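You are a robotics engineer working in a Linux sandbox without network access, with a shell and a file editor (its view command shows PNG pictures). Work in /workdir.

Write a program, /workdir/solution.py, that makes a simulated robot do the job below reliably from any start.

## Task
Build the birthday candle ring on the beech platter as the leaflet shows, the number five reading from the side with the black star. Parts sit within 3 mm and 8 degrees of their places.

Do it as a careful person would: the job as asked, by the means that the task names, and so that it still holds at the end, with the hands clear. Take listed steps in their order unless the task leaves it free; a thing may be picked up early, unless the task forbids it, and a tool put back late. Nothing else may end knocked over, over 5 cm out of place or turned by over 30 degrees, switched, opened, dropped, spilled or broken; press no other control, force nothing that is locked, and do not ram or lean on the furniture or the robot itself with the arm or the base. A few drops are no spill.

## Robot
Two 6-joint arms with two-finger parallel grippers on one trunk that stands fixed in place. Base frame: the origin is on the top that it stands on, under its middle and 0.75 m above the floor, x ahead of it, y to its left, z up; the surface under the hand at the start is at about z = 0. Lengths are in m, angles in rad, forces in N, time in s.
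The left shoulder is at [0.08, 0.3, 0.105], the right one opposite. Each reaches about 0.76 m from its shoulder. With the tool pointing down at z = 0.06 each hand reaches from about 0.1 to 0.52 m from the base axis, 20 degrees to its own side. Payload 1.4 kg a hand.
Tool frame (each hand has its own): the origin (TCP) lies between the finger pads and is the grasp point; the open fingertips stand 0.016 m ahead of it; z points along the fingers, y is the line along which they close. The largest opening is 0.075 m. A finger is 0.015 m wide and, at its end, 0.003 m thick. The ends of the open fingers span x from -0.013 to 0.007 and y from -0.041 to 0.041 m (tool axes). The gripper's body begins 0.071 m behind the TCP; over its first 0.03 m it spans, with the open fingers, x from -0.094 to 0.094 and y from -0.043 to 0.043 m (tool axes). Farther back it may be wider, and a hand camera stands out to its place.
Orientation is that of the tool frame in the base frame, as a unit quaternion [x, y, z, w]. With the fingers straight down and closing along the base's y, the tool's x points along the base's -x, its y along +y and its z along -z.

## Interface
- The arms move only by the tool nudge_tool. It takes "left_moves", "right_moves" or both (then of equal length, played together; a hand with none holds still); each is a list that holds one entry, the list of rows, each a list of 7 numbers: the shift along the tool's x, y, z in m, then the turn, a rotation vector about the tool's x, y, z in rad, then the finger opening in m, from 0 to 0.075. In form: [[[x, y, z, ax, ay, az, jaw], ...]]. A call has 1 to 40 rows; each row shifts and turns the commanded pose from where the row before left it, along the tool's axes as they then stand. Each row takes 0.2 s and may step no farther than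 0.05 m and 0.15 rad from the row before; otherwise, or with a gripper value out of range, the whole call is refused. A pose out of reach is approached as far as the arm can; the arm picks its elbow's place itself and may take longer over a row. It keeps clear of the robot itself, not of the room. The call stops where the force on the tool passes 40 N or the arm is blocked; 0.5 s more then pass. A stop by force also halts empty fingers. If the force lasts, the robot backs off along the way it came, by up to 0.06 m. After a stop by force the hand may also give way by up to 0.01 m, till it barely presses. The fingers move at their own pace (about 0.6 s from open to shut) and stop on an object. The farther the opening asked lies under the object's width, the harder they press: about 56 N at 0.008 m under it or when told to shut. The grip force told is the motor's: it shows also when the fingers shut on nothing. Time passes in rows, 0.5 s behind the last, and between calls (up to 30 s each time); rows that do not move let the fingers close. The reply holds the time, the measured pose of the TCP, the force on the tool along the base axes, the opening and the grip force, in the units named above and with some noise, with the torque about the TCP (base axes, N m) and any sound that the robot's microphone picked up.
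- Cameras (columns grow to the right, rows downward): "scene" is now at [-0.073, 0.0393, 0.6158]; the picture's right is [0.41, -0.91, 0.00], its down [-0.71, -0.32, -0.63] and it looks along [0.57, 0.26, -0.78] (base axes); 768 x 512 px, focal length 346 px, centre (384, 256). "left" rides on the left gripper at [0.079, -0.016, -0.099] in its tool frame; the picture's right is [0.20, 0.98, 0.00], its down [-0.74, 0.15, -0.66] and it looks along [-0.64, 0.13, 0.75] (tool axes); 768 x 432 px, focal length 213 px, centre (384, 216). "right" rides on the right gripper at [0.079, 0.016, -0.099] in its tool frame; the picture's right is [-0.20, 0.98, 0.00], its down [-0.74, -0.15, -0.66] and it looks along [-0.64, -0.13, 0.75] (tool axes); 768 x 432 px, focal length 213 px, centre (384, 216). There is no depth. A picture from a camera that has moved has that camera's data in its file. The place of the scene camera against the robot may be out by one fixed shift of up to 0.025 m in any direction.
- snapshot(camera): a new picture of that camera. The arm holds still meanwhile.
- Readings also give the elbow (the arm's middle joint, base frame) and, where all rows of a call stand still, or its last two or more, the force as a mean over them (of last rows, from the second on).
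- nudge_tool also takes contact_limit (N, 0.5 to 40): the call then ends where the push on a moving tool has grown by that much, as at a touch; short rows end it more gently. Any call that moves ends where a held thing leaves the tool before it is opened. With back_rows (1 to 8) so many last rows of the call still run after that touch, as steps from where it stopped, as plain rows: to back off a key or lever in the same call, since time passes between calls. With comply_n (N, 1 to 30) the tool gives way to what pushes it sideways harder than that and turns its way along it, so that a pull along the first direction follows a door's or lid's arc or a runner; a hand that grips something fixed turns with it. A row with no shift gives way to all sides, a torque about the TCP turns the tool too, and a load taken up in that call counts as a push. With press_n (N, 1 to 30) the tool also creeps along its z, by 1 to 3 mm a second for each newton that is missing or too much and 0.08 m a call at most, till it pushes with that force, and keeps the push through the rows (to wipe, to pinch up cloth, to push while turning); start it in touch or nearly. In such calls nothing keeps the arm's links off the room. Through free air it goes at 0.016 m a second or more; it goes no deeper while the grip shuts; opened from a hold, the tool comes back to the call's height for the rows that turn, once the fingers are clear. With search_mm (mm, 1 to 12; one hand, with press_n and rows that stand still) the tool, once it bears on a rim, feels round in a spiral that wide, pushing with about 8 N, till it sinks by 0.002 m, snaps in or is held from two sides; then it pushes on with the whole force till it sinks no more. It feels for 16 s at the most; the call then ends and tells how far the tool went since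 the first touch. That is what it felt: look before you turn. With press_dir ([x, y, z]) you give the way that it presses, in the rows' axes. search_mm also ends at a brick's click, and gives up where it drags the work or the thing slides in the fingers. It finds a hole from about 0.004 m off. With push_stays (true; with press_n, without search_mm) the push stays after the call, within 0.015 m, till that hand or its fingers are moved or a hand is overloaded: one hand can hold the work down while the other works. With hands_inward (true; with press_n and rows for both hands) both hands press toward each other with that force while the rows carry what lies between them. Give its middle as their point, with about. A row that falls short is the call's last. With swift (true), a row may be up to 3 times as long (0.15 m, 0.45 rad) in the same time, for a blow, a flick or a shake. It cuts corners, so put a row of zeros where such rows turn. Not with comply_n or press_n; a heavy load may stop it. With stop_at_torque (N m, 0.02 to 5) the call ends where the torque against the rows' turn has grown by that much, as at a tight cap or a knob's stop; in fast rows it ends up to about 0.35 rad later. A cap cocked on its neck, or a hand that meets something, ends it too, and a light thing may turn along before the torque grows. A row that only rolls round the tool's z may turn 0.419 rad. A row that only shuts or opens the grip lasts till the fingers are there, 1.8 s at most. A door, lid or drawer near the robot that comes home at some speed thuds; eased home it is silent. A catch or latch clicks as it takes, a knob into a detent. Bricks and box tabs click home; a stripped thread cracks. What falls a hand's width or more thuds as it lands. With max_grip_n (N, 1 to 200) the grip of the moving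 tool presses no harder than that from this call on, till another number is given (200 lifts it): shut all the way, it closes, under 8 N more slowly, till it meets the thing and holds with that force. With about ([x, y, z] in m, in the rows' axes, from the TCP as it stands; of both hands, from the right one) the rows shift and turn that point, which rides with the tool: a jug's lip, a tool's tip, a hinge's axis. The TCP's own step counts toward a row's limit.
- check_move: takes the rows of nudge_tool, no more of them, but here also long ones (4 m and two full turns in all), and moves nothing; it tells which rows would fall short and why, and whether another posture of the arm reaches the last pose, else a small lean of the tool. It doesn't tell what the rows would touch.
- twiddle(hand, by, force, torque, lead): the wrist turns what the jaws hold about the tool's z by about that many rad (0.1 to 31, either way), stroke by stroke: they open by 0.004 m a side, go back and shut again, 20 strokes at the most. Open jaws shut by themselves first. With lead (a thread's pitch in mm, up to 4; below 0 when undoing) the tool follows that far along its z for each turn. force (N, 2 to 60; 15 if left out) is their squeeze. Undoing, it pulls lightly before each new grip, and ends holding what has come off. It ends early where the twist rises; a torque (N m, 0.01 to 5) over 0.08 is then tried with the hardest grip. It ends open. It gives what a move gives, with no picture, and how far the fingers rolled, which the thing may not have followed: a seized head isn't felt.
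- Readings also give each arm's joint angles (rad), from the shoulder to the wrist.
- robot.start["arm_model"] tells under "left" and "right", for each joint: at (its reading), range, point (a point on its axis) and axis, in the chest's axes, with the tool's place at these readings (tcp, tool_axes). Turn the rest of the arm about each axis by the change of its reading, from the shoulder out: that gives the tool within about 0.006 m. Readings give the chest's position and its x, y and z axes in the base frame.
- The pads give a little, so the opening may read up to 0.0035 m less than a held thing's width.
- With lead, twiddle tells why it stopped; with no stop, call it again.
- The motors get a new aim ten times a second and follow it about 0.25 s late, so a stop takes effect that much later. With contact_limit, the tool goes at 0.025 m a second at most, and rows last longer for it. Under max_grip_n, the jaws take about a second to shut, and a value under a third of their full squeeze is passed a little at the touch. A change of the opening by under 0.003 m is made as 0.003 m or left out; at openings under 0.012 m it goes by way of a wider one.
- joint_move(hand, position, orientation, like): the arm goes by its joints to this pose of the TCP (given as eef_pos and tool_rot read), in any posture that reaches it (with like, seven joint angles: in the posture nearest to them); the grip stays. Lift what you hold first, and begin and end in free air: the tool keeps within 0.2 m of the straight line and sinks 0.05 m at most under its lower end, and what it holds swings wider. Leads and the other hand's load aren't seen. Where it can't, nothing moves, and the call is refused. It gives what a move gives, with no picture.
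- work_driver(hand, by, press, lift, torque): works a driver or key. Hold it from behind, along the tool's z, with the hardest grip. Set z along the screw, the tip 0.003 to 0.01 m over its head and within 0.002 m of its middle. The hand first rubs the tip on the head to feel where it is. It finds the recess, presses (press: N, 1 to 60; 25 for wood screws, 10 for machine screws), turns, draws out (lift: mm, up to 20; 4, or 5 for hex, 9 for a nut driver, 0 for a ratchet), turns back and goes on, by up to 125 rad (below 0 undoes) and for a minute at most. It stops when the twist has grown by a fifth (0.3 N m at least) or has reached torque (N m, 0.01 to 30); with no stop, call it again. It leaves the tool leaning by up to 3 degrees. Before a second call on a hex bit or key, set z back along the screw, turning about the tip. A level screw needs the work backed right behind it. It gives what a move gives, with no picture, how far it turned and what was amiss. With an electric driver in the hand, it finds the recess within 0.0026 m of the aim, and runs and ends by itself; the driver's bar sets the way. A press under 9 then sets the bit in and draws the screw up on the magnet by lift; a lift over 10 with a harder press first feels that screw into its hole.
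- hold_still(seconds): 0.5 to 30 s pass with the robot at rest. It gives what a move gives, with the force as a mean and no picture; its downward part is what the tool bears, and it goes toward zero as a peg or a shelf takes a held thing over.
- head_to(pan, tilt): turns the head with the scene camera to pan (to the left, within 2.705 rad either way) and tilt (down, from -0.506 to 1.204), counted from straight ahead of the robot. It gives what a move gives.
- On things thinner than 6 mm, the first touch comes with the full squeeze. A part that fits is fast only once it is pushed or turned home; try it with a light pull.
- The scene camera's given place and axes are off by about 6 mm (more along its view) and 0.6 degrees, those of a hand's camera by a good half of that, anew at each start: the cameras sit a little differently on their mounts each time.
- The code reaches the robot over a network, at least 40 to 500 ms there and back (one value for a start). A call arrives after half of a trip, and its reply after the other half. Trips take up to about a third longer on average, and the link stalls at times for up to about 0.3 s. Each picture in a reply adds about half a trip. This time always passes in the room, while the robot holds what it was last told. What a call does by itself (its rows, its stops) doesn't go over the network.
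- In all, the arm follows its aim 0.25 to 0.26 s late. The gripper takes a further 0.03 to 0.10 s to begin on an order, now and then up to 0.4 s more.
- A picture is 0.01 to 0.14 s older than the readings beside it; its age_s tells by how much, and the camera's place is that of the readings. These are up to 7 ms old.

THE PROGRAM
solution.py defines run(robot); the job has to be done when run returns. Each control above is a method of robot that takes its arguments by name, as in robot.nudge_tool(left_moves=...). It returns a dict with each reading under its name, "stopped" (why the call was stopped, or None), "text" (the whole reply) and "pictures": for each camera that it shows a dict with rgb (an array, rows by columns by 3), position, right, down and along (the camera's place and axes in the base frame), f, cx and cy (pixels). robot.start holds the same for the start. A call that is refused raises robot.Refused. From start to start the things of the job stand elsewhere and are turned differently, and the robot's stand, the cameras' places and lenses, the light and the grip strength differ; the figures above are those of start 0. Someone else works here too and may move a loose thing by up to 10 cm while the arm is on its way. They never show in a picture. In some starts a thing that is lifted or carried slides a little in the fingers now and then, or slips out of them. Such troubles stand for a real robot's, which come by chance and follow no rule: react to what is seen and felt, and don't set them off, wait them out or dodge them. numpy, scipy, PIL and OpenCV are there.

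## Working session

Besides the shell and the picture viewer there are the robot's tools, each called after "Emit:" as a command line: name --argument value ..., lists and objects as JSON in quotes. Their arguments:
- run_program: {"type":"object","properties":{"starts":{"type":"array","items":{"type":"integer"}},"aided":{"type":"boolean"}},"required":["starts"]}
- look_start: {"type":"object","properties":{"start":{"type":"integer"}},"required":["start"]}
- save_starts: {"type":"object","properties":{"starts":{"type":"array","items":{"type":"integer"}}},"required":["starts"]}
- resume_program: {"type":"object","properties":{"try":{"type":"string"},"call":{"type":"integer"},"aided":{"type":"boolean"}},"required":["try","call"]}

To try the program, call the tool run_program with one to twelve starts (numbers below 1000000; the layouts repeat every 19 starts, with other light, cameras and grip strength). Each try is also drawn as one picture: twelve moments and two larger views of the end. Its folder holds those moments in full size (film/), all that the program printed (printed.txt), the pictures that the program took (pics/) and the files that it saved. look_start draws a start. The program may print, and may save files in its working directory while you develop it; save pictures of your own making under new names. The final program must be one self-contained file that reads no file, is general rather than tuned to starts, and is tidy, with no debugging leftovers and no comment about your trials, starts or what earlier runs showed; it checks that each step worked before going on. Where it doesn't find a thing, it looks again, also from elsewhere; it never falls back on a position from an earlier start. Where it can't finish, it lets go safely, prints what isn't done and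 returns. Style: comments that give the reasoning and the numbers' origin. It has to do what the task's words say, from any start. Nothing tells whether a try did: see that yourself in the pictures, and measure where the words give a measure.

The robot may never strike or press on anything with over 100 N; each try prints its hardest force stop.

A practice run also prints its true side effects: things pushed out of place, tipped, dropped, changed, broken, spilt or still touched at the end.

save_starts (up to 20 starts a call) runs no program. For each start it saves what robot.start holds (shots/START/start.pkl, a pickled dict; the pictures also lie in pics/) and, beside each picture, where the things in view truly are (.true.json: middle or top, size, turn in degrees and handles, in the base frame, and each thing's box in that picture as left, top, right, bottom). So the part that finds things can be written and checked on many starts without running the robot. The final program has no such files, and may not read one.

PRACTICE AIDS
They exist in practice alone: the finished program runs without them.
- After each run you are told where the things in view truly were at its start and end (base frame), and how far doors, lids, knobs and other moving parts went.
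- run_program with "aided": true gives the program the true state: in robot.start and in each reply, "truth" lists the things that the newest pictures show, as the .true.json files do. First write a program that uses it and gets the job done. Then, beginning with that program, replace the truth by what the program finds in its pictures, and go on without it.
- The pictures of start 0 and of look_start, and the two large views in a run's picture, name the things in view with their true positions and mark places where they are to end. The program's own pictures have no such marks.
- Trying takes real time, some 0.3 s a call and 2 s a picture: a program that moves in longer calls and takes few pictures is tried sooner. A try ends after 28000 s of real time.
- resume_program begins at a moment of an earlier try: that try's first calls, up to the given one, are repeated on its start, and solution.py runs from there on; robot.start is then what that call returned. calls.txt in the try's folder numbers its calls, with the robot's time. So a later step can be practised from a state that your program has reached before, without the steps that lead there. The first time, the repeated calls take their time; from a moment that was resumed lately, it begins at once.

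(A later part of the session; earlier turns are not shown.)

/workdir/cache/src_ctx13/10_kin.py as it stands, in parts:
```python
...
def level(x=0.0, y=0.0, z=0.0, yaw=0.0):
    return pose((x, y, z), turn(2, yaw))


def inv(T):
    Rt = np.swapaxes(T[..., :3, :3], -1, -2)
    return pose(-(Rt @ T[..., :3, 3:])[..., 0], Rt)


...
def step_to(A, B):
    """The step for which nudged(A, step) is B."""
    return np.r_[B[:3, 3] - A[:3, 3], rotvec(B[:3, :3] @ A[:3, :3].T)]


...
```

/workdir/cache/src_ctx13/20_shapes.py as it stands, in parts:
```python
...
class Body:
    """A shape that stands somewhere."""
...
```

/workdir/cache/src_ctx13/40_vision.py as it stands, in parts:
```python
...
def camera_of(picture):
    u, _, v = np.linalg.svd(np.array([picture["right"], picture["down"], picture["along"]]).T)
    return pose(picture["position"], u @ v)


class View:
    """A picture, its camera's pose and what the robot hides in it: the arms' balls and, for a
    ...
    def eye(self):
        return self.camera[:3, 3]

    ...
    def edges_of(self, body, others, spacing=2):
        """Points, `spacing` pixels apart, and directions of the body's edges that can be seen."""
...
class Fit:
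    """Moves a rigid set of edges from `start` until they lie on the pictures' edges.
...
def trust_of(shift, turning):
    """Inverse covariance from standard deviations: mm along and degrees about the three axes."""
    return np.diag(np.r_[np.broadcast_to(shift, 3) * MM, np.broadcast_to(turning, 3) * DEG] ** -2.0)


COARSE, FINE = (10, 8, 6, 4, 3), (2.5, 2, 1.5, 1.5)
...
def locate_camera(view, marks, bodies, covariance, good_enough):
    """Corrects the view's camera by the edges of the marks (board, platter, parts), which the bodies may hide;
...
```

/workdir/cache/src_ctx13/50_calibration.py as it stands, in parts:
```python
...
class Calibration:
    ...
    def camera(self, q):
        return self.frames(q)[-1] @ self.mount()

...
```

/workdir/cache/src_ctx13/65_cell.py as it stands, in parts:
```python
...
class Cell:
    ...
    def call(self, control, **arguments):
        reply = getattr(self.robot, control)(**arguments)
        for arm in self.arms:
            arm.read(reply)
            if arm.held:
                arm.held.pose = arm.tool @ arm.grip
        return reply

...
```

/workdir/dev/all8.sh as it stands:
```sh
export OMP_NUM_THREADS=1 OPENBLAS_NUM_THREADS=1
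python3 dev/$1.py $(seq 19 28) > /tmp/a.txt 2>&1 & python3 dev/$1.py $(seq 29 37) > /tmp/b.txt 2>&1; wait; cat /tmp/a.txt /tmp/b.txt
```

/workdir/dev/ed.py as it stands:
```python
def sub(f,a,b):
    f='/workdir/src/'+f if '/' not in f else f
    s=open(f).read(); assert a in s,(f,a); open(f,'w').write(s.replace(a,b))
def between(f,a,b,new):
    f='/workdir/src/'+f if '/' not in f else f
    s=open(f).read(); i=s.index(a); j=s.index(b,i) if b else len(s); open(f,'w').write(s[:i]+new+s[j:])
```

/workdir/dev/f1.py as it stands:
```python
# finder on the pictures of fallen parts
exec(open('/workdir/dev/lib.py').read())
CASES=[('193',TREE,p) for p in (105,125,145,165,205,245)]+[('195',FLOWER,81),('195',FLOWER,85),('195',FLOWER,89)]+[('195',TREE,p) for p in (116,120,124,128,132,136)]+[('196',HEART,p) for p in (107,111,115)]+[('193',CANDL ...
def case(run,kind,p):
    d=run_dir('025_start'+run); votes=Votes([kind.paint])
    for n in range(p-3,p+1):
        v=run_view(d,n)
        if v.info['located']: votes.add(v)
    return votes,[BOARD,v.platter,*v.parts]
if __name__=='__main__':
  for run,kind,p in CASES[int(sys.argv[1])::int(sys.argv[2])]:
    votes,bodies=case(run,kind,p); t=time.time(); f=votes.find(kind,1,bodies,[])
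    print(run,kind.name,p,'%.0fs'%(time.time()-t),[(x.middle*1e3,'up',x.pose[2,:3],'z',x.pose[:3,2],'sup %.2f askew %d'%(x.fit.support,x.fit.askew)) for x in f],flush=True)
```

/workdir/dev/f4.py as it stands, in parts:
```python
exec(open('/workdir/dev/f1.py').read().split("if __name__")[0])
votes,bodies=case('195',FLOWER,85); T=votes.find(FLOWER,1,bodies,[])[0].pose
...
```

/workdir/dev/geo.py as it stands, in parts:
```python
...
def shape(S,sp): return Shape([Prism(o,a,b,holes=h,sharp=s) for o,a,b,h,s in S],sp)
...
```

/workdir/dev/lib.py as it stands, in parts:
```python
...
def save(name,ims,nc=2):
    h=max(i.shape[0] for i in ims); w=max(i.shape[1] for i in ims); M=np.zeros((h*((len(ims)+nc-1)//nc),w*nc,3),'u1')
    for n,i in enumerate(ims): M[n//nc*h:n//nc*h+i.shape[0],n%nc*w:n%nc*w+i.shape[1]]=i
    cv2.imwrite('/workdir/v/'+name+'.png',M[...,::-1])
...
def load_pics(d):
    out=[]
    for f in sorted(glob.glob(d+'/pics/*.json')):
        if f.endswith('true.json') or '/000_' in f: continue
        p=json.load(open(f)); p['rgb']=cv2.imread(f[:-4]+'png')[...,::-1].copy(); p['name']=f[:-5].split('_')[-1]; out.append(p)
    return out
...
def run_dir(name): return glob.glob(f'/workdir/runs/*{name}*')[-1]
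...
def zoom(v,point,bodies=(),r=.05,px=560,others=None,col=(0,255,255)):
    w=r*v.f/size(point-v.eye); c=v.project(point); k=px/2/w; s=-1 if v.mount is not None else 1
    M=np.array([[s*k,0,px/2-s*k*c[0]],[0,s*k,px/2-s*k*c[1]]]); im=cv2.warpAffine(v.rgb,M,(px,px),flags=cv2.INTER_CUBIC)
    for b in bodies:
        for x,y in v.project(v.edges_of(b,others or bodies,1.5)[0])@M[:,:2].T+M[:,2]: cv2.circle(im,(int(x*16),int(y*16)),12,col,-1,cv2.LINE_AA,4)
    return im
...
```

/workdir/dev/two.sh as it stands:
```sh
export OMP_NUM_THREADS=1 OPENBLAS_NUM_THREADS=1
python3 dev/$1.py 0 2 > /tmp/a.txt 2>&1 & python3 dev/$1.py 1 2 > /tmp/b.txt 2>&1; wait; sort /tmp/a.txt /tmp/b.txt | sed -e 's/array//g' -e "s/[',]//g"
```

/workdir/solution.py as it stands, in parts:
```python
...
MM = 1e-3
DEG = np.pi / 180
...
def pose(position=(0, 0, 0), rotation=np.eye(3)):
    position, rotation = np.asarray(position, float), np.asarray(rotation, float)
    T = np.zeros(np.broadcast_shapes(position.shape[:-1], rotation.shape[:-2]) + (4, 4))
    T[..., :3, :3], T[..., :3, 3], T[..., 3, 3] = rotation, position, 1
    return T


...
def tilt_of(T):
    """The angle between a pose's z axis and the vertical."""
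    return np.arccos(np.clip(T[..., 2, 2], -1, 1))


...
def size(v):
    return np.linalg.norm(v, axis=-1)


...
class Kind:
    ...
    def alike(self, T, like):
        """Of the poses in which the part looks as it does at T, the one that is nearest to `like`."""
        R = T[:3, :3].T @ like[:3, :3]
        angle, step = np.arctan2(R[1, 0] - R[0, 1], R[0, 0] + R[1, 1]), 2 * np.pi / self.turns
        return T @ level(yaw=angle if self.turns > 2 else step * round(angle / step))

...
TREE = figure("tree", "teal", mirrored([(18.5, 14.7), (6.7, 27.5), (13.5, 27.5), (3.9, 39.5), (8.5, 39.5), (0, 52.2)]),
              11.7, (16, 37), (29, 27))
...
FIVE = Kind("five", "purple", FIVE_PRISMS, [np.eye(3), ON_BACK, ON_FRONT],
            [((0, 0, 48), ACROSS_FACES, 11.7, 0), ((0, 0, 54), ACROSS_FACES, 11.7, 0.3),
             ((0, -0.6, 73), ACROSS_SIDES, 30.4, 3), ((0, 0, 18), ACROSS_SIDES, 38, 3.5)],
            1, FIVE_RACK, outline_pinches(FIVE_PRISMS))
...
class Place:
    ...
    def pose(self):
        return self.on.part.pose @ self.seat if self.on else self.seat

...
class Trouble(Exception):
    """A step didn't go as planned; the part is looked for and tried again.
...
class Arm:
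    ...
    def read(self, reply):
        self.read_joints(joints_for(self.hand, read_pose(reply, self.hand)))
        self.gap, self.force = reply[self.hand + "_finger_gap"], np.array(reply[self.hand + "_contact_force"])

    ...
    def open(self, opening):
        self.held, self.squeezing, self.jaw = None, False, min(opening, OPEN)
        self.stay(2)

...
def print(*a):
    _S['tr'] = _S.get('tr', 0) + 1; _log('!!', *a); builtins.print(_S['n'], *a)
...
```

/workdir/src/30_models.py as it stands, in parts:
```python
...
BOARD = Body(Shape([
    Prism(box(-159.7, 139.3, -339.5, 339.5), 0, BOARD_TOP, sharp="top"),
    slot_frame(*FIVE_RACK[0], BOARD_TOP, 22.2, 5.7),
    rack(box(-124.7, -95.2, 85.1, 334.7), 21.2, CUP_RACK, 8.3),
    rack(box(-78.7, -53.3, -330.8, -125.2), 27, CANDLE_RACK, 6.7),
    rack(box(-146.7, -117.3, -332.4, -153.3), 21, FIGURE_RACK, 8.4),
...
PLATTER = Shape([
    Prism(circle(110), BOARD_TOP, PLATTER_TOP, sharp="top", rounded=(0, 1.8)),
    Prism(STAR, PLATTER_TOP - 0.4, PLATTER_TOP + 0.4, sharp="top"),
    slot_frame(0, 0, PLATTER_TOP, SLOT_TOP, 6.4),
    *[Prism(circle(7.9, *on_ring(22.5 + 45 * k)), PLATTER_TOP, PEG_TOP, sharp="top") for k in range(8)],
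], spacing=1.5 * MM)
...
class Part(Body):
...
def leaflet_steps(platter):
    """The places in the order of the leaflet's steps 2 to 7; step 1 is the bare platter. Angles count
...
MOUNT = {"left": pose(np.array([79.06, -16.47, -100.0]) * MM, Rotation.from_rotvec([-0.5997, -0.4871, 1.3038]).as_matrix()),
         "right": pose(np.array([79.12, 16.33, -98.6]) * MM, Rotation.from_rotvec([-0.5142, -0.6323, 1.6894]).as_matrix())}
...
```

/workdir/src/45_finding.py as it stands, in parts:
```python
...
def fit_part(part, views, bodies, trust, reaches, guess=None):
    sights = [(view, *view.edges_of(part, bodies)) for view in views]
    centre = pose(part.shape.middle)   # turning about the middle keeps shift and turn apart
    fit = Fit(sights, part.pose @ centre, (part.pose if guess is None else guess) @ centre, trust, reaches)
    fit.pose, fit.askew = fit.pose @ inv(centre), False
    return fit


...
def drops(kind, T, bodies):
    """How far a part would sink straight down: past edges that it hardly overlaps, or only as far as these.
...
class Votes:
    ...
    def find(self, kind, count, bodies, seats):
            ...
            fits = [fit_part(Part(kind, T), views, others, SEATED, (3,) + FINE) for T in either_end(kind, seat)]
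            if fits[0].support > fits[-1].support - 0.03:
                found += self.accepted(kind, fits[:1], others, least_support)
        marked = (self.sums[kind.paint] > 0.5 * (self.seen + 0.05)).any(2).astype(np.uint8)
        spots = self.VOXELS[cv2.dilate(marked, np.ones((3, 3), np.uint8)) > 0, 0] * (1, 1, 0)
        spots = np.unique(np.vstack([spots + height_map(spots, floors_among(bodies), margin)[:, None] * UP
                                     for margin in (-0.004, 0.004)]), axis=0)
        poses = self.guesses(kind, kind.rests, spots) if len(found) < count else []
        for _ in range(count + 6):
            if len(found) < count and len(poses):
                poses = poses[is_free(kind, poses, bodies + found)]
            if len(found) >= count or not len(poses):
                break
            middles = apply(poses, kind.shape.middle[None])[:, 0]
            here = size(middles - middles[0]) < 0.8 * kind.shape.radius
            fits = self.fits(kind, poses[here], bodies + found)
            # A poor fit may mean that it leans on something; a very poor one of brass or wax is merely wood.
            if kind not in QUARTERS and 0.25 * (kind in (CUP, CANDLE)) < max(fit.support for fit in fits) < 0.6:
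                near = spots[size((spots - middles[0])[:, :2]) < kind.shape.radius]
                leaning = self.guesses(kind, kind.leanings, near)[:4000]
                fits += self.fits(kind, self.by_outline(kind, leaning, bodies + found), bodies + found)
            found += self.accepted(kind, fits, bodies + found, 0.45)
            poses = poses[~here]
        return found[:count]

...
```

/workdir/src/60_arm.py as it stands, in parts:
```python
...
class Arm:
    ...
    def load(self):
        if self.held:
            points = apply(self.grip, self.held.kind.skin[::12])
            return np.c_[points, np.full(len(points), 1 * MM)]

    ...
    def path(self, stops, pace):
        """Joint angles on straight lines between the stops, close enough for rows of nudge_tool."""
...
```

```bash
cd /workdir; ls -ld --time-style=full-iso runs/026_start*/film.png runs/026_start*/solution.py runs/024_start*/film.png | awk '{print $7,$9}' | cut -c1-8,19-; cat > /tmp/e.py <<'E'
exec(open('/workdir/dev/ed.py').read())
f='45_finding.py'
sub(f,'''    if askew.support > fit.support + 0.07 and abs(tilt_of(askew.pose) - tilt_of(fit.pose)) > 2.5 * DEG \\
            and np.abs(drops(kind, askew.pose, bodies)).min() < 4 * MM:
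''','''    lean = size(kind.alike(askew.pose, fit.pose)[2, :3] - fit.pose[2, :3])
    if askew.support > fit.support + 0.07 and lean > 2.5 * DEG and np.abs(drops(kind, askew.pose, bodies)).min() < 4 * MM:
''')
sub(f,'''        for _ in range(count + 6):
''','''        for rank in range(count + 6):
''')
between(f,'''            # A poor fit may mean''','''                leaning = self.guesses''','''            # A poor fit may mean that it leans on something. A very poor one is a chance likeness, unless the
            # place is the best of all.
            if kind not in QUARTERS and 0.25 * (rank > 0) < max(fit.support for fit in fits) < 0.6:
                near = spots[size((spots - middles[0])[:, :2]) < 0.6 * kind.shape.radius]
''')
E
python3 /tmp/e.py; sed -n '/    def find(self, kind, count/,/return found/p' src/45_finding.py
python3 - <<'E'
s=open('/workdir/dev/f1.py').read()
s=s.replace("def case(run","CASES=CASES[:2]+CASES[6:12]+CASES[15:16]+CASES[18:]+[('210',FIVE,p) for p in (41,45,58,79,99)]+[('214',FIVE,p) for p in (41,45,77,105)]+[('212',TREE,p) for p in (123,127,148,192)]\ndef case(run").replace("run_dir('025_start'+run)","run_dir('02[56]_start'+run)")
open('/workdir/dev/f1.py','w').write(s)
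E
time sh dev/two.sh f1
```

```text
00:00:00 runs/024_start190/film.png
00:00:00 runs/024_start191/film.png
00:00:00 runs/024_start197/film.png
00:00:00 runs/024_start202/film.png
00:00:00 runs/024_start203/film.png
00:00:00 runs/024_start204/film.png
00:00:00 runs/024_start205/film.png
00:00:00 runs/024_start206/film.png
00:00:00 runs/024_start207/film.png
00:00:00 runs/024_start208/film.png
00:00:00 runs/026_start210/film.png
04:05:25 runs/026_start210/solution.py
00:00:00 runs/026_start212/film.png
04:05:25 runs/026_start212/solution.py
00:00:00 runs/026_start214/film.png
04:05:25 runs/026_start214/solution.py
    def find(self, kind, count, bodies, seats):
        """Up to `count` parts of the kind that aren't among the bodies yet. The seats (pose, least support)
        are tried first, as wax and brass stand out little from wood."""
        found = []
        for seat, least_support in seats:
            others = bodies + found
            views = self.best_views(Part(kind, seat), others)
            fits = [fit_part(Part(kind, T), views, others, SEATED, (3,) + FINE) for T in either_end(kind, seat)]
            if fits[0].support > fits[-1].support - 0.03:
                found += self.accepted(kind, fits[:1], others, least_support)
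        marked = (self.sums[kind.paint] > 0.5 * (self.seen + 0.05)).any(2).astype(np.uint8)
        spots = self.VOXELS[cv2.dilate(marked, np.ones((3, 3), np.uint8)) > 0, 0] * (1, 1, 0)
        spots = np.unique(np.vstack([spots + height_map(spots, floors_among(bodies), margin)[:, None] * UP
                                     for margin in (-0.004, 0.004)]), axis=0)
        poses = self.guesses(kind, kind.rests, spots) if len(found) < count else []
        for rank in range(count + 6):
            if len(found) < count and len(poses):
                poses = poses[is_free(kind, poses, bodies + found)]
            if len(found) >= count or not len(poses):
                break
            middles = apply(poses, kind.shape.middle[None])[:, 0]
            here = size(middles - middles[0]) < 0.8 * kind.shape.radius
            fits = self.fits(kind, poses[here], bodies + found)
            # A poor fit may mean that it leans on something. A very poor one is a chance likeness, unless the
            # place is the best of all.
            if kind not in QUARTERS and 0.25 * (rank > 0) < max(fit.support for fit in fits) < 0.6:
                near = spots[size((spots - middles[0])[:, :2]) < 0.6 * kind.shape.radius]
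                leaning = self.guesses(kind, kind.leanings, near)[:4000]
                fits += self.fits(kind, self.by_outline(kind, leaning, bodies + found), bodies + found)
            found += self.accepted(kind, fits, bodies + found, 0.45)
            poses = poses[~here]
        return found[:count]
193 candle 352 1s [(([ -96.55 -311.63   30.97]) up ([ 0.99 -0.   -0.14]) z ([-0.99  0.01 -0.14]) sup 0.69 askew 1)]
193 candle 369 0s [(([ -68.99 -195.68   33.03]) up ([-1.  0.  0.]) z ([-0.06  1.    0.  ]) sup 0.77 askew 0)]
193 heart 324 0s [(([  66.95 -145.25   34.5 ]) up ([-0.  0.  1.]) z ([0. 0. 1.]) sup 0.77 askew 0)]
193 tree 105 4s [(([-132.33 -249.53   42.11]) up ([0.01 0.59 0.81]) z ([ 0.   -0.59  0.81]) sup 0.75 askew 1)]
193 tree 125 3s [(([-132.34 -249.73   42.14]) up ([0.01 0.58 0.82]) z ([ 0.   -0.58  0.82]) sup 0.78 askew 1)]
195 flower 81 8s []
195 flower 85 2s [(([-105.24 -316.21   27.37]) up ([-0.91  0.07 -0.41]) z ([ 0.91 -0.01 -0.41]) sup 0.67 askew 1)]
195 flower 89 4s [(([-105.23 -315.98   27.53]) up ([-0.91  0.06 -0.42]) z ([ 0.91 -0.01 -0.42]) sup 0.70 askew 1)]
195 tree 116 1s [(([ 191.04 -305.54   10.22]) up ([-0.97 -0.17 -0.15]) z ([ 0.42 -0.9  -0.15]) sup 0.72 askew 1)]
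195 tree 120 1s [(([ 191.88 -305.22    9.51]) up ([-0.97 -0.19 -0.17]) z ([ 0.42 -0.89 -0.17]) sup 0.70 askew 1)]
195 tree 124 1s [(([ 191.26 -305.13    9.92]) up ([-0.97 -0.19 -0.14]) z ([ 0.41 -0.9  -0.14]) sup 0.69 askew 1)]
196 heart 107 1s [(([-101.96 -158.15   20.65]) up ([-0.99 -0.   -0.12]) z ([ 0.26  0.96 -0.12]) sup 0.63 askew 0)]
196 tree 96 1s [(([  72.69 -167.83   37.18]) up ([-0. -0.  1.]) z ([-0.  0.  1.]) sup 0.74 askew 0)]
210 five 41 1s [(([-175.22  -66.74   13.06]) up ([ 0.94  0.35 -0.03]) z ([-0.06  1.   -0.03]) sup 0.68 askew 1)]
210 five 45 1s [(([-175.14  -66.96   12.74]) up ([ 0.94  0.34 -0.03]) z ([-0.07  1.   -0.03]) sup 0.68 askew 1)]
210 five 58 1s [(([-175.24  -66.78   12.95]) up ([ 0.94  0.35 -0.03]) z ([-0.06  1.   -0.03]) sup 0.68 askew 1)]
210 five 79 1s [(([-175.15  -66.83   12.96]) up ([ 0.94  0.34 -0.  ]) z ([-0.06  1.   -0.  ]) sup 0.71 askew 1)]
210 five 99 5s [(([-174.63  -66.3    13.6 ]) up ([ 0.93  0.36 -0.01]) z ([-0.05  1.   -0.01]) sup 0.72 askew 1)]
212 tree 123 2s []
212 tree 127 3s []
212 tree 148 2s []
212 tree 192 1s [(([  41.75 -248.26   20.39]) up ([-0.97  0.2  -0.13]) z ([-0.67 -0.73 -0.13]) sup 0.68 askew 1)]
214 five 105 6s [(([-183.57  -75.49   18.25]) up ([-0.01  1.   -0.04]) z ([-0.31  0.95 -0.04]) sup 0.68 askew 1)]
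214 five 41 5s [(([-183.53  -75.76   18.45]) up ([-0.    1.   -0.04]) z ([-0.3   0.95 -0.04]) sup 0.70 askew 1)]
214 five 45 4s [(([-183.44  -75.82   18.24]) up ([-0.    1.   -0.04]) z ([-0.3   0.95 -0.04]) sup 0.72 askew 1)]
214 five 77 7s []
real	0m46.646s
user	1m17.371s
sys	0m7.253s
```

```bash
cd /workdir; cp /tmp/a.txt /tmp/a0.txt; mkdir -p cache/parts_old; cp cache/parts_*.pkl cache/parts_old/; time sh dev/all8.sh t8 | cut -c1-130
```

```text
start 19 18 2.5 22.1 cups 0.79 0.79 0.75 0.72 0.76
start 20 18 2.8 17.2 cups 0.72 0.89 0.89 0.83 0.90
start 21 18 2.4 18.7 cups 0.82 0.89 0.83 0.80 0.63
   candle 0.80 0  200 paint 0.23 [ -66. -316.   49.] tilt 0 [-2.5  1.1  1.6] 0 False
start 22 18 2.5 12.9 cups 0.82 0.77 0.82 0.70 0.68
start 23 18 2.4 13.7 cups 0.80 0.84 0.75 0.76 0.77
   candle 0.85 0  162 paint 0.26 [ -66. -316.   49.] tilt 0 [-0.8  0.3  1.6] 0 False
start 24 18 2.6 18.7 cups 0.69 0.72 0.85 0.85 0.83
start 25 18 2.4 18.0 cups 0.76 0.73 0.74 0.63 0.72
start 26 17 1.8 32.1 cups 0.73 0.66 0.56 0.76
start 27 18 2.1 12.7 cups 0.73 0.92 0.91 0.91 0.91
start 28 18 2.2 13.2 cups 0.76 0.81 0.80 0.82 0.87
start 29 18 2.6 17.3 cups 0.67 0.74 0.66 0.81 0.80
start 30 18 2.7 17.9 cups 0.91 0.86 0.87 0.85 0.79
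   candle 0.78 0  158 paint 0.39 [ -67. -228.   49.] tilt 0 [ 0.4 -0.1  1.6] 0 False
start 31 18 2.4 23.4 cups 0.82 0.71 0.72 0.85 0.73
start 32 18 2.3 13.0 cups 0.83 0.87 0.80 0.83 0.61
start 33 18 2.4 16.5 cups 0.78 0.65 0.64 0.57 0.64
   cup    0.64 0  211 paint 0.76 [-230.  184.   13.] tilt 0 [-0.2  4.9  0.2] 0 False
start 34 18 2.8 14.5 cups 0.90 0.90 0.82 0.88 0.77
start 35 18 2.5 13.7 cups 0.76 0.89 0.84 0.75 0.72
start 36 18 2.3 18.5 cups 0.75 0.81 0.85 0.91 0.89
start 37 18 2.5 14.0 cups 0.87 0.78 0.85 0.78 0.86
real	3m2.344s
user	5m25.099s
sys	0m6.270s
```

```bash
cd /workdir; export OMP_NUM_THREADS=1 OPENBLAS_NUM_THREADS=1; (timeout 400 python3 dev/t10.py 19 21 30 > /tmp/a.txt 2>&1 & timeout 400 python3 dev/t10.py 26 33 > /tmp/b.txt 2>&1; wait); cat /tmp/a.txt /tmp/b.txt | cut -c1-330; python3 dev/unused.py; sed -n 1,45p src/10_kin.py; grep -n -i -E "start [0-9]|run [0-9]|trial|debug|earlier run|layout" src/*.py | cut -c1-170; awk 'length>135' src/*.py | wc -l
```

```text
19 redL1.7 yelL1.4 bluL3.0 greL1.4 fivL24.3>top fivL13.8>top fivL1.4 cupL0.6 cupL0.6 cupL1.8 cupL6.6>rack cupL0.7 cupL4.3 floL1.5 treL1.0 heaL0.9 canL0.8 canL0.8 canL0.8 canL1.1 canL1.7 66
21 redL1.4 yelL1.6 bluL1.4 greL1.4 fivL1.9 cupL0.6 cupL0.6 cupL0.6 cupL0.6 cupL0.6 floL1.0 treL1.0 heaL0.9 canL0.8 canL0.8 canL0.8 canL0.8 canL0.8 42
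30 redL1.5 yelL2.7 bluL1.3 greL1.6 fivL1.5 cupL0.6 cupL0.6 cupL0.6 cupL0.7 cupL1.4 floL0.9 treL1.0 heaL6.3 canL0.8 canL0.8 canL0.8 canL0.8 canL0.8 35
26 redL3.2 yelL1.6 bluR3.1 greL2.0 fivL1.4 cupL0.7 cupL1.6 cupL10.3>top cupL3.8 cupR12.2>top cupR3.9 cupL4.6 floR4.6 treR1.0 heaR1.6 canL1.3 canL1.3 canL1.8 canR1.3 canR0.8 49
33 redL1.5 yelL2.5 bluL1.9 greL1.6 fivL2.3 cupL0.6 cupL0.6 cupL0.6 cupL0.6 cupL4.5 floL0.9 treL1.0 heaL5.2 canL0.8 canL0.8 canL0.8 canL0.8 canL0.9 34
unused arg edges spacing
unused local add total
unused local add total
long lines 5 max 134
"""Builds the birthday candle ring on the beech platter, in the order of the leaflet's steps: the four
quarters, the five, the five cups, the three figures and the five candles.

The holes leave about 0.4 mm of play, while the arms' readings are off by several millimetres and degrees.
So nothing is done by the readings alone. Models of the board and of the parts are fitted to the hand
cameras' pictures; the board tells where the camera is, and the held part is aimed at its hole in one and
the same picture. Each part is looked at before it is taken, in the hand, and after it has been let go.
Whatever is not where it should be is looked for again, and the finished ring is checked from three sides.

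Lengths are in metres and angles in radians, except where a comment or the factors MM and DEG say otherwise.
"""

from contextlib import suppress
from copy import copy
from itertools import islice

import cv2
import numpy as np
from scipy.spatial import ConvexHull
from scipy.spatial.transform import Rotation

MM = 1e-3
DEG = np.pi / 180
UP = np.array([0.0, 0.0, 1.0])
HANDS = ("left", "right")


# ======================================================================================
# Poses: 4x4 matrices, alone or in stacks
# ======================================================================================

def pose(position=(0, 0, 0), rotation=np.eye(3)):
    position, rotation = np.asarray(position, float), np.asarray(rotation, float)
    T = np.zeros(np.broadcast_shapes(position.shape[:-1], rotation.shape[:-2]) + (4, 4))
    T[..., :3, :3], T[..., :3, 3], T[..., 3, 3] = rotation, position, 1
    return T


def turn(axis, angle):
    """Rotation matrices about coordinate axis 0, 1 or 2."""
    angle = np.asarray(angle, float)
    i, j = (axis + 1) % 3, (axis + 2) % 3
    R = np.zeros(angle.shape + (3, 3))
    R[..., axis, axis] = 1
    R[..., i, i] = R[..., j, j] = np.cos(angle)
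src/80_handling.py:20:                trial = Part(part.kind, T)
src/80_handling.py:21:                support = refit(trial, [view], others, reaches).support
src/80_handling.py:23:                    best = support, trial
0
```

```bash
cd /workdir; cat > /tmp/e.py <<'E'
exec(open('/workdir/dev/ed.py').read())
sub('65_cell.py','''        reply = getattr(self.robot, control)(**arguments)
''','''        try:
            reply = getattr(self.robot, control)(**arguments)
        except self.robot.Refused as refusal:
            raise Trouble(f"refused: {refusal}") from refusal
''')
E
python3 /tmp/e.py; grep -l -i "refused" runs/02[2-6]*/printed.txt runs/02[2-6]*/log.txt; sh dev/build.sh clean; grep -n "development\|_log\|pickle\|open(" solution.py | grep -v "arm.open\|def open\|is_open"; rm -rf cache/src_final1; cp -r src cache/src_final1; cp solution.py cache/solution_final1.py
```

```text
2350 solution.py
```

Emit:
run_program --starts '[209,211,213,215,216,217]'

```text
start 209: the program ran to its end; ended at 1196 s after 799 calls; force stops 0; side effects: none; picture: runs/027_start209/film.png
truly, at the start (base frame, m): beech platter middle [0.313, 0.155, 0.026], turned -89.0 degrees; red ring quarter middle [0.331, -0.079, 0.02], turned -89.0 degrees; yellow ring quarter middle [0.399, 0.392, 0.02], turned -89.0 degrees; green ring quarter middle [0.319, 0.39, 0.02], turned -89.0 degrees; blue ring quarter middle [0.411, -0.077, 0.02], turned -89.0 degrees; candle cup middle [0.195, 0.47, 0.024], turned -89.0 degrees; birthday candle middle [0.25, 0.014, 0.047], turned -89.0 degrees; candle cup middle [0.112, 0.478, 0.013], turned -76.0 degrees; birthday candle middle [0.251, -0.03, 0.047], turned -89.0 degrees; candle cup middle [0.135, 0.274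, 0.013], turned 171.0 degrees; birthday candle middle [0.252, -0.074, 0.047], turned -89.0 degrees; birthday candle middle [0.253, -0.118, 0.047], turned -89.0 degrees; birthday candle middle [0.255, -0.162, 0.047], turned -89.0 degrees; heart figure middle [0.185, -0.018, 0.034], turned -89.0 degrees; tree figure middle [0.187, -0.091, 0.038], turned -89.0 degrees; flower figure middle [0.189, -0.164, 0.036], turned -89.0 degrees
truly, at the end (base frame, m): beech platter middle [0.313, 0.155, 0.026], turned -89.0 degrees; red ring quarter middle [0.363, 0.208, 0.038], turned -43.0 degrees; yellow ring quarter middle [0.366, 0.104, 0.038], turned -134.0 degrees; green ring quarter middle [0.262, 0.102, 0.038], turned 136.0 degrees; blue ring quarter middle [0.259, 0.206, 0.038], turned 46.0 degrees; candle cup middle [0.39, 0.126, 0.05], turned -11.0 degrees; birthday candle middle [0.342, 0.231, 0.085], turned -43.0 degrees; candle cup middle [0.388, 0.188, 0.05], turned 121.0 degrees; birthday candle middle [0.388, 0.188, 0.085], turned -28.0 degrees; candle cup middle [0.342, 0.232, 0.05], turned -131.0 degrees; birthday candle middle [0.39, 0.126, 0.085], turned -29.0 degrees; candle cup middle [0.236, 0.122, 0.05], turned -9.0 degrees; birthday candle middle [0.346, 0.08, 0.085], turned -73.0 degrees; candle cup middle [0.346, 0.079, 0.05], turned 141.0 degrees; birthday candle middle [0.236, 0.122, 0.085], turned -73.0 degrees; heart figure middle [0.279, 0.231, 0.06], turned -89.0 degrees
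the ring is built

start 211: the program ran to its end; ended at 976 s after 609 calls; force stops 0; side effects: none; picture: runs/027_start211/film.png
truly, at the start (base frame, m): beech platter middle [0.315, 0.366, 0.026], turned -89.0 degrees; red ring quarter middle [0.334, 0.131, 0.02], turned -89.0 degrees; yellow ring quarter middle [0.402, 0.603, 0.02], turned -89.0 degrees; green ring quarter middle [0.322, 0.601, 0.02], turned -89.0 degrees; blue ring quarter middle [0.414, 0.133, 0.02], turned -89.0 degrees; candle cup middle [0.16, 0.495, 0.024], turned 175.0 degrees; birthday candle middle [0.253, 0.224, 0.047], turned -89.0 degrees; candle cup middle [0.132, 0.606, 0.013], turned 126.0 degrees; birthday candle middle [0.254, 0.18, 0.047], turned -89.0 degrees; candle cup middle [0.2, 0.573, 0.024], turned -89.0 degrees; birthday candle middle [0.255, 0.136, 0.047], turned -89.0 degrees; candle cup middle [0.094, 0.667, 0.013], turned -98.0 degrees; birthday candle middle [0.256, 0.092, 0.047], turned -89.0 degrees; candle cup middle [0.087, 0.463, 0.013], turned -150.0 degrees; birthday candle middle [0.257, 0.048, 0.047], turned -89.0 degrees; heart figure middle [0.188, 0.193, 0.034], turned -89.0 degrees
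truly, at the end (base frame, m): beech platter middle [0.316, 0.366, 0.026], turned -89.0 degrees; red ring quarter middle [0.366, 0.419, 0.038], turned -44.0 degrees; yellow ring quarter middle [0.368, 0.315, 0.038], turned -134.0 degrees; green ring quarter middle [0.265, 0.313, 0.038], turned 136.0 degrees; blue ring quarter middle [0.262, 0.417, 0.038], turned 46.0 degrees; candle cup middle [0.392, 0.336, 0.05], turned 177.0 degrees; birthday candle middle [0.348, 0.289, 0.085], turned -14.0 degrees; candle cup middle [0.348, 0.29, 0.05], turned -51.0 degrees; birthday candle middle [0.24, 0.332, 0.085], turned 16.0 degrees; candle cup middle [0.391, 0.399, 0.05], turned -74.0 degrees; birthday candle middle [0.344, 0.443, 0.085], turned -29.0 degrees; candle cup middle [0.345, 0.443, 0.05], turned -160.0 degrees; birthday candle middle [0.391, 0.399, 0.085], turned 46.0 degrees; candle cup middle [0.24, 0.332, 0.05], turned 137.0 degrees; birthday candle middle [0.392, 0.336, 0.085], turned 1.0 degrees; heart figure middle [0.282, 0.441, 0.06], turned 91.0 degrees
the ring is built

start 213: the program ran to its end; ended at 984 s after 616 calls; force stops 0; side effects: none; picture: runs/027_start213/film.png
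truly, at the start (base frame, m): beech platter middle [0.312, 0.348, 0.026], turned -91.0 degrees; red ring quarter middle [0.32, 0.113, 0.02], turned -91.0 degrees; yellow ring quarter middle [0.408, 0.581, 0.02], turned -91.0 degrees; green ring quarter middle [0.328, 0.583, 0.02], turned -91.0 degrees; blue ring quarter middle [0.408, 0.122, 0.02], turned 88.0 degrees; candle cup middle [0.119, 0.7, 0.013], turned 179.0 degrees; birthday candle middle [0.243, 0.209, 0.047], turned -91.0 degrees; candle cup middle [0.071, 0.555, 0.013], turned 34.0 degrees; birthday candle middle [0.243, 0.165, 0.047], turned -91.0 degrees; candle cup middle [0.162, 0.623, 0.024], turned 26.0 degrees; birthday candle middle [0.242, 0.121, 0.047], turned -91.0 degrees; candle cup middle [0.089, 0.608, 0.013], turned 162.0 degrees; birthday candle middle [0.241, 0.077, 0.047], turned -91.0 degrees; candle cup middle [0.158, 0.57, 0.024], turned 52.0 degrees; birthday candle middle [0.241, 0.033, 0.047], turned -91.0 degrees; heart figure middle [0.177, 0.18, 0.034], turned -91.0 degrees
truly, at the end (base frame, m): beech platter middle [0.312, 0.348, 0.026], turned -91.0 degrees; red ring quarter middle [0.365, 0.399, 0.038], turned -46.0 degrees; yellow ring quarter middle [0.363, 0.295, 0.038], turned -136.0 degrees; green ring quarter middle [0.259, 0.297, 0.038], turned 134.0 degrees; blue ring quarter middle [0.261, 0.401, 0.038], turned 44.0 degrees; candle cup middle [0.234, 0.318, 0.05], turned 179.0 degrees; birthday candle middle [0.342, 0.271, 0.085], turned -91.0 degrees; candle cup middle [0.342, 0.271, 0.05], turned -98.0 degrees; birthday candle middle [0.345, 0.423, 0.085], turned 14.0 degrees; candle cup middle [0.389, 0.378, 0.05], turned 27.0 degrees; birthday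 candle middle [0.235, 0.318, 0.085], turned -2.0 degrees; candle cup middle [0.345, 0.423, 0.05], turned 53.0 degrees; birthday candle middle [0.388, 0.378, 0.085], turned -1.0 degrees; candle cup middle [0.388, 0.315, 0.05], turned -25.0 degrees; birthday candle middle [0.387, 0.315, 0.085], turned -46.0 degrees; tree figure middle [0.278, 0.272, 0.064], turned -91.0 degrees
the ring is built

start 215: the program ran to its end; ended at 1180 s after 688 calls; force stops 0; side effects: none; picture: runs/027_start215/film.png
truly, at the start (base frame, m): beech platter middle [0.32, 0.355, 0.026], turned -92.0 degrees; red ring quarter middle [0.325, 0.12, 0.02], turned -92.0 degrees; yellow ring quarter middle [0.42, 0.587, 0.02], turned -92.0 degrees; green ring quarter middle [0.341, 0.59, 0.02], turned -92.0 degrees; blue ring quarter middle [0.448, 0.083, 0.02], turned 1.0 degrees; candle cup middle [0.195, 0.723, 0.012], turned -2.0 degrees; birthday candle middle [0.25, 0.218, 0.047], turned -92.0 degrees; candle cup middle [0.099, 0.5, 0.013], turned 31.0 degrees; birthday candle middle [0.249, 0.174, 0.047], turned -92.0 degrees; candle cup middle [0.173, 0.62, 0.024], turned -115.0 degrees; birthday candle middle [0.247, 0.13, 0.047], turned -92.0 degrees; candle cup middle [0.188, 0.502, 0.024], turned 73.0 degrees; birthday candle middle [0.246, 0.086, 0.047], turned -92.0 degrees; birthday candle middle [0.244, 0.042, 0.047], turned -92.0 degrees; heart figure middle [0.183, 0.19, 0.034], turned -92.0 degrees; tree figure middle [0.387, 0.17, 0.038], turned 112.0 degrees
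truly, at the end (base frame, m): beech platter middle [0.321, 0.354, 0.026], turned -91.0 degrees; red ring quarter middle [0.374, 0.405, 0.038], turned -47.0 degrees; yellow ring quarter middle [0.372, 0.3, 0.038], turned -137.0 degrees; green ring quarter middle [0.268, 0.303, 0.038], turned 134.0 degrees; blue ring quarter middle [0.27, 0.408, 0.038], turned 44.0 degrees; candle cup middle [0.243, 0.324, 0.05], turned -151.0 degrees; birthday candle middle [0.243, 0.323, 0.085], turned -60.0 degrees; candle cup middle [0.355, 0.431, 0.05], turned -27.0 degrees; birthday candle middle [0.398, 0.32, 0.085], turned 14.0 degrees; candle cup middle [0.397, 0.32, 0.05], turned -118.0 degrees; birthday candle middle [0.354, 0.431, 0.085], turned -32.0 degrees; candle cup middle [0.398, 0.384, 0.05], turned 74.0 degrees; birthday candle middle [0.35, 0.276, 0.085], turned -17.0 degrees; candle cup middle [0.351, 0.276, 0.05], turned -135.0 degrees; birthday candle middle [0.397, 0.384, 0.085], turned 29.0 degrees; heart figure middle [0.29, 0.432, 0.06], turned 89.0 degrees
the ring is built

start 216: the program ran to its end; ended at 2093 s after 1180 calls; force stops 0; side effects: none; picture: runs/027_start216/film.png
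truly, at the start (base frame, m): beech platter middle [0.3, 0.045, 0.026], turned -90.0 degrees; red ring quarter middle [0.321, -0.157, 0.02], turned -106.0 degrees; yellow ring quarter middle [0.393, 0.28, 0.02], turned -90.0 degrees; green ring quarter middle [0.313, 0.28, 0.02], turned -90.0 degrees; blue ring quarter middle [0.429, -0.172, 0.02], turned -89.0 degrees; candle cup middle [0.111, 0.224, 0.012], turned -90.0 degrees; birthday candle middle [0.234, -0.095, 0.047], turned -90.0 degrees; birthday candle middle [0.234, -0.139, 0.047], turned -90.0 degrees; candle cup middle [0.116, 0.162, 0.013], turned -72.0 degrees; birthday candle middle [0.234, -0.183, 0.047], turned -90.0 degrees; candle cup middle [0.144, 0.282, 0.024], turned 141.0 degrees; birthday candle middle [0.234, -0.227, 0.047], turned -90.0 degrees; candle cup middle [0.472, -0.004, 0.012], turned 89.0 degrees; birthday candle middle [0.234, -0.271, 0.047], turned -90.0 degrees; heart figure middle [0.168, -0.125, 0.034], turned -90.0 degrees; tree figure middle [0.168, -0.198, 0.038], turned -90.0 degrees
truly, at the end (base frame, m): beech platter middle [0.301, 0.045, 0.026], turned -90.0 degrees; red ring quarter middle [0.353, 0.096, 0.038], turned -45.0 degrees; yellow ring quarter middle [0.352, -0.008, 0.038], turned -135.0 degrees; green ring quarter middle [0.248, -0.007, 0.038], turned 134.0 degrees; blue ring quarter middle [0.249, 0.097, 0.038], turned 45.0 degrees; candle cup middle [0.332, -0.033, 0.05], turned 130.0 degrees; birthday candle middle [0.376, 0.076, 0.085], turned -14.0 degrees; candle cup middle [0.223, 0.013, 0.05], turned 76.0 degrees; birthday candle middle [0.376, 0.012, 0.085], turned -45.0 degrees; candle cup middle [0.377, 0.076, 0.05], turned -163.0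 degrees; birthday candle middle [0.332, 0.121, 0.085], turned 4.0 degrees; candle cup middle [0.377, 0.012, 0.05], turned -177.0 degrees; birthday candle middle [0.223, 0.013, 0.085], turned 13.0 degrees; candle cup middle [0.332, 0.121, 0.05], turned 104.0 degrees; birthday candle middle [0.331, -0.033, 0.085], turned 32.0 degrees; heart figure middle [0.269, 0.121, 0.06], turned -90.0 degrees
cup at -67.5 degrees: the cup can't be put down as it is held
cup at -67.5 degrees: things lie otherwise than they seemed
cup at -67.5 degrees: things lie otherwise than they seemed
the ring is built

start 217: the program ran to its end; ended at 905 s after 662 calls; force stops 0; side effects: none; picture: runs/027_start217/film.png
truly, at the start (base frame, m): beech platter middle [0.3, 0.445, 0.026], turned -90.0 degrees; red ring quarter middle [0.313, 0.21, 0.02], turned -90.0 degrees; yellow ring quarter middle [0.393, 0.68, 0.02], turned -90.0 degrees; green ring quarter middle [0.313, 0.68, 0.02], turned -90.0 degrees; blue ring quarter middle [0.393, 0.21, 0.02], turned -90.0 degrees; candle cup middle [0.074, 0.67, 0.013], turned -119.0 degrees; birthday candle middle [0.234, 0.305, 0.047], turned -90.0 degrees; candle cup middle [0.115, 0.642, 0.012], turned 92.0 degrees; birthday candle middle [0.234, 0.261, 0.047], turned -90.0 degrees; candle cup middle [0.146, 0.803, 0.013], turned 28.0 degrees; birthday candle middle [0.234, 0.217, 0.047], turned -90.0 degrees; candle cup middle [0.121, 0.596, 0.013], turned 160.0 degrees; birthday candle middle [0.234, 0.173, 0.047], turned -90.0 degrees; candle cup middle [0.082, 0.549, 0.013], turned 89.0 degrees; birthday candle middle [0.234, 0.129, 0.047], turned -90.0 degrees; heart figure middle [0.455, 0.324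, 0.023], turned -97.0 degrees
truly, at the end (base frame, m): beech platter middle [0.3, 0.445, 0.026], turned -90.0 degrees; red ring quarter middle [0.352, 0.498, 0.038], turned -45.0 degrees; yellow ring quarter middle [0.352, 0.394, 0.038], turned -135.0 degrees; green ring quarter middle [0.249, 0.394, 0.038], turned 135.0 degrees; blue ring quarter middle [0.249, 0.497, 0.038], turned 45.0 degrees; candle cup middle [0.225, 0.414, 0.05], turned -73.0 degrees; birthday candle middle [0.225, 0.413, 0.085], turned 16.0 degrees; candle cup middle [0.332, 0.37, 0.05], turned -28.0 degrees; birthday candle middle [0.332, 0.37, 0.085], turned 16.0 degrees; candle cup middle [0.376, 0.477, 0.05], turned 73.0 degrees; birthday candle middle [0.376, 0.414, 0.085], turned -29.0 degrees; candle cup middle [0.377, 0.414, 0.05], turned 0.0 degrees; birthday candle middle [0.376, 0.478, 0.085], turned 45.0 degrees; heart figure middle [0.269, 0.522, 0.06], turned -90.0 degrees; tree figure middle [0.269, 0.369, 0.064], turned -90.0 degrees; flower figure middle [0.224, 0.477, 0.062], turned 90.0 degrees
cup at 67.5 degrees: the cup isn't where it was
the ring is built
```

```bash
cd /workdir; cmp solution.py cache/solution_final1.py && echo same; ls runs/027_start209 runs/027_start209/film; python3 -c "
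from PIL import Image
print(Image.open('runs/027_start209/film.png').size)"
```

```text
same
runs/027_start209:
calls.txt
film
film.png
pics
printed.txt
solution.py

runs/027_start209/film:
00_0s.png
01_35s.png
02_91s.png
03_145s.png
04_203s.png
05_290s.png
06_406s.png
07_561s.png
08_728s.png
09_899s.png
10_1051s.png
11_1196s.png
(1280, 1000)
```

View /workdir/runs/027_start209/film.png

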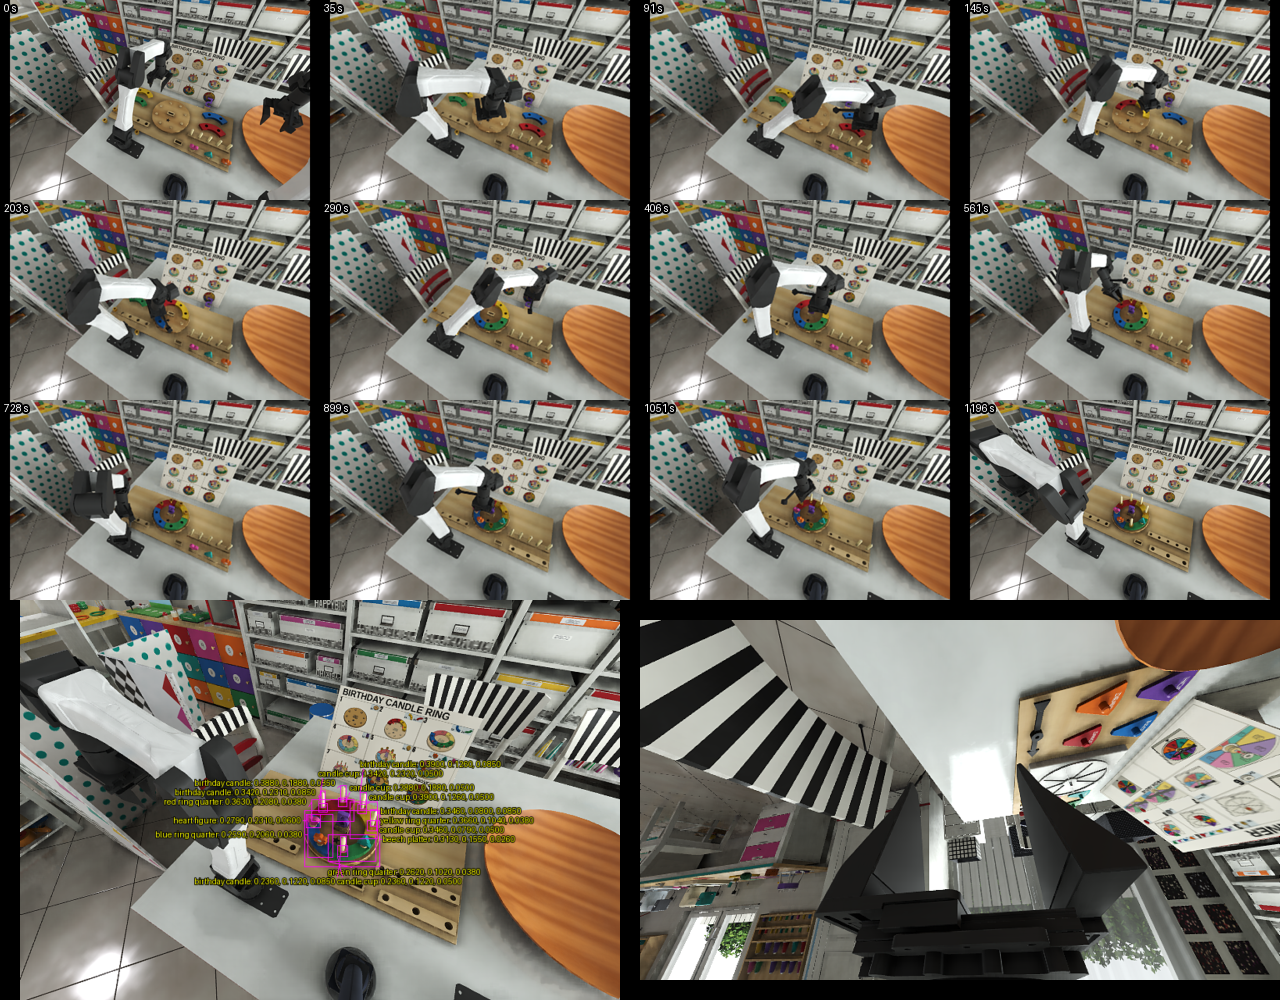

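```bash
cd /workdir; cat > dev/fin.py <<'E'
# last close-ups of the ring in each try, and an independent measurement of every part in them
exec(open('/workdir/dev/lib.py').read())
import re
ims=[]
for d in sorted(glob.glob(f'/workdir/runs/{sys.argv[1]}_start*')):
    fs=sorted((x for x in glob.glob(d+'/pics/*.json') if '/000_' not in x and 'true' not in x),key=lambda x:int(os.path.basename(x).split('_')[0]))[-3:]
    st=int(d.split('start')[-1]); x,y,yaw=eval(sys.argv[2])[st]; K=level(x,y,0,(yaw+90)*DEG)
    platter=Body(PLATTER,np.eye(4)); places=leaflet_steps(platter); parts=[]
    for pl in places: pl.part=Part(pl.kind,pl.pose); parts.append(pl.part)
    vs=[]
    for f in fs:
        p=json.load(open(f)); p['rgb']=cv2.imread(f[:-4]+'png')[...,::-1].copy(); hand=f[:-5].split('_')[-1]
        v=View(p,inv(K)@camera_of(p),mount=MOUNT[hand],gap=.023); B=[BOARD,platter,*parts]
        for _ in range(2): fit=locate_camera(v,B,B,np.linalg.inv(trust_of(15,4)),.65)
        fit=Fit([(v,*np.array(np.concatenate([np.array(v.edges_of(b,B)) for b in B[1:6]],1)))],v.camera,v.camera,trust_of(2,.5),FINE); v.camera=v.camera@inv(fit.pose)@v.camera
        if fit.support>.4: vs.append(v)
    o=[]
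    for p in parts:
        f=fit_part(p,vs,B,trust_of(3,8),(4,3)+FINE); m=step_to(p.kind.alike(p.pose,f.pose),f.pose); o.append((size(m[:3])*1e3,size(m[3:])/DEG,f.support,p.kind.name))
    print(st,len(vs),'views; worst %.1f mm %.1f deg, least support %.2f |'%(max(a[0] for a in o),max(a[1] for a in o),min(a[2] for a in o)),' '.join('%s %.1fmm %.1fdeg s%.2f;'%(a[3],*a[:3]) for a in o if a[3] in('five','flower','tree','heart')))
    v=min(vs,key=lambda v:size(v.eye-(-.15,0,.2))); im=zoom(v,np.array([0,0,.05]),r=.14,px=400); cv2.putText(im,str(st),(5,20),0,.7,(255,255,255),2); ims.append(im)
save('fin',ims,3)
E
python3 dev/fin.py 027 "{209:(.313,.155,-89),211:(.316,.366,-89),213:(.312,.348,-91),215:(.321,.354,-91),216:(.301,.045,-90),217:(.3,.445,-90)}"
```

```text
209 2 views; worst 2.6 mm 2.5 deg, least support 0.61 | five 0.3mm 0.6deg s0.62; flower 0.5mm 0.7deg s0.67; tree 0.7mm 0.9deg s0.61; heart 1.2mm 1.8deg s0.70;
211 3 views; worst 3.4 mm 3.0 deg, least support 0.61 | five 0.6mm 0.3deg s0.68; flower 0.3mm 0.4deg s0.62; tree 0.4mm 0.7deg s0.71; heart 0.4mm 0.3deg s0.78;
213 2 views; worst 2.0 mm 1.9 deg, least support 0.66 | five 0.3mm 0.7deg s0.72; flower 0.8mm 0.9deg s0.67; tree 0.8mm 0.8deg s0.68; heart 1.0mm 1.8deg s0.77;
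215 3 views; worst 2.7 mm 2.5 deg, least support 0.61 | five 0.5mm 0.7deg s0.70; flower 0.6mm 0.7deg s0.69; tree 1.0mm 0.8deg s0.68; heart 0.2mm 0.5deg s0.80;
216 3 views; worst 1.3 mm 1.5 deg, least support 0.66 | five 0.8mm 0.3deg s0.74; flower 0.9mm 1.5deg s0.66; tree 0.8mm 0.5deg s0.72; heart 0.4mm 0.9deg s0.79;
217 3 views; worst 3.9 mm 2.3 deg, least support 0.63 | five 0.2mm 0.8deg s0.63; flower 0.5mm 1.0deg s0.69; tree 0.5mm 0.6deg s0.67; heart 0.9mm 1.1deg s0.70;
```

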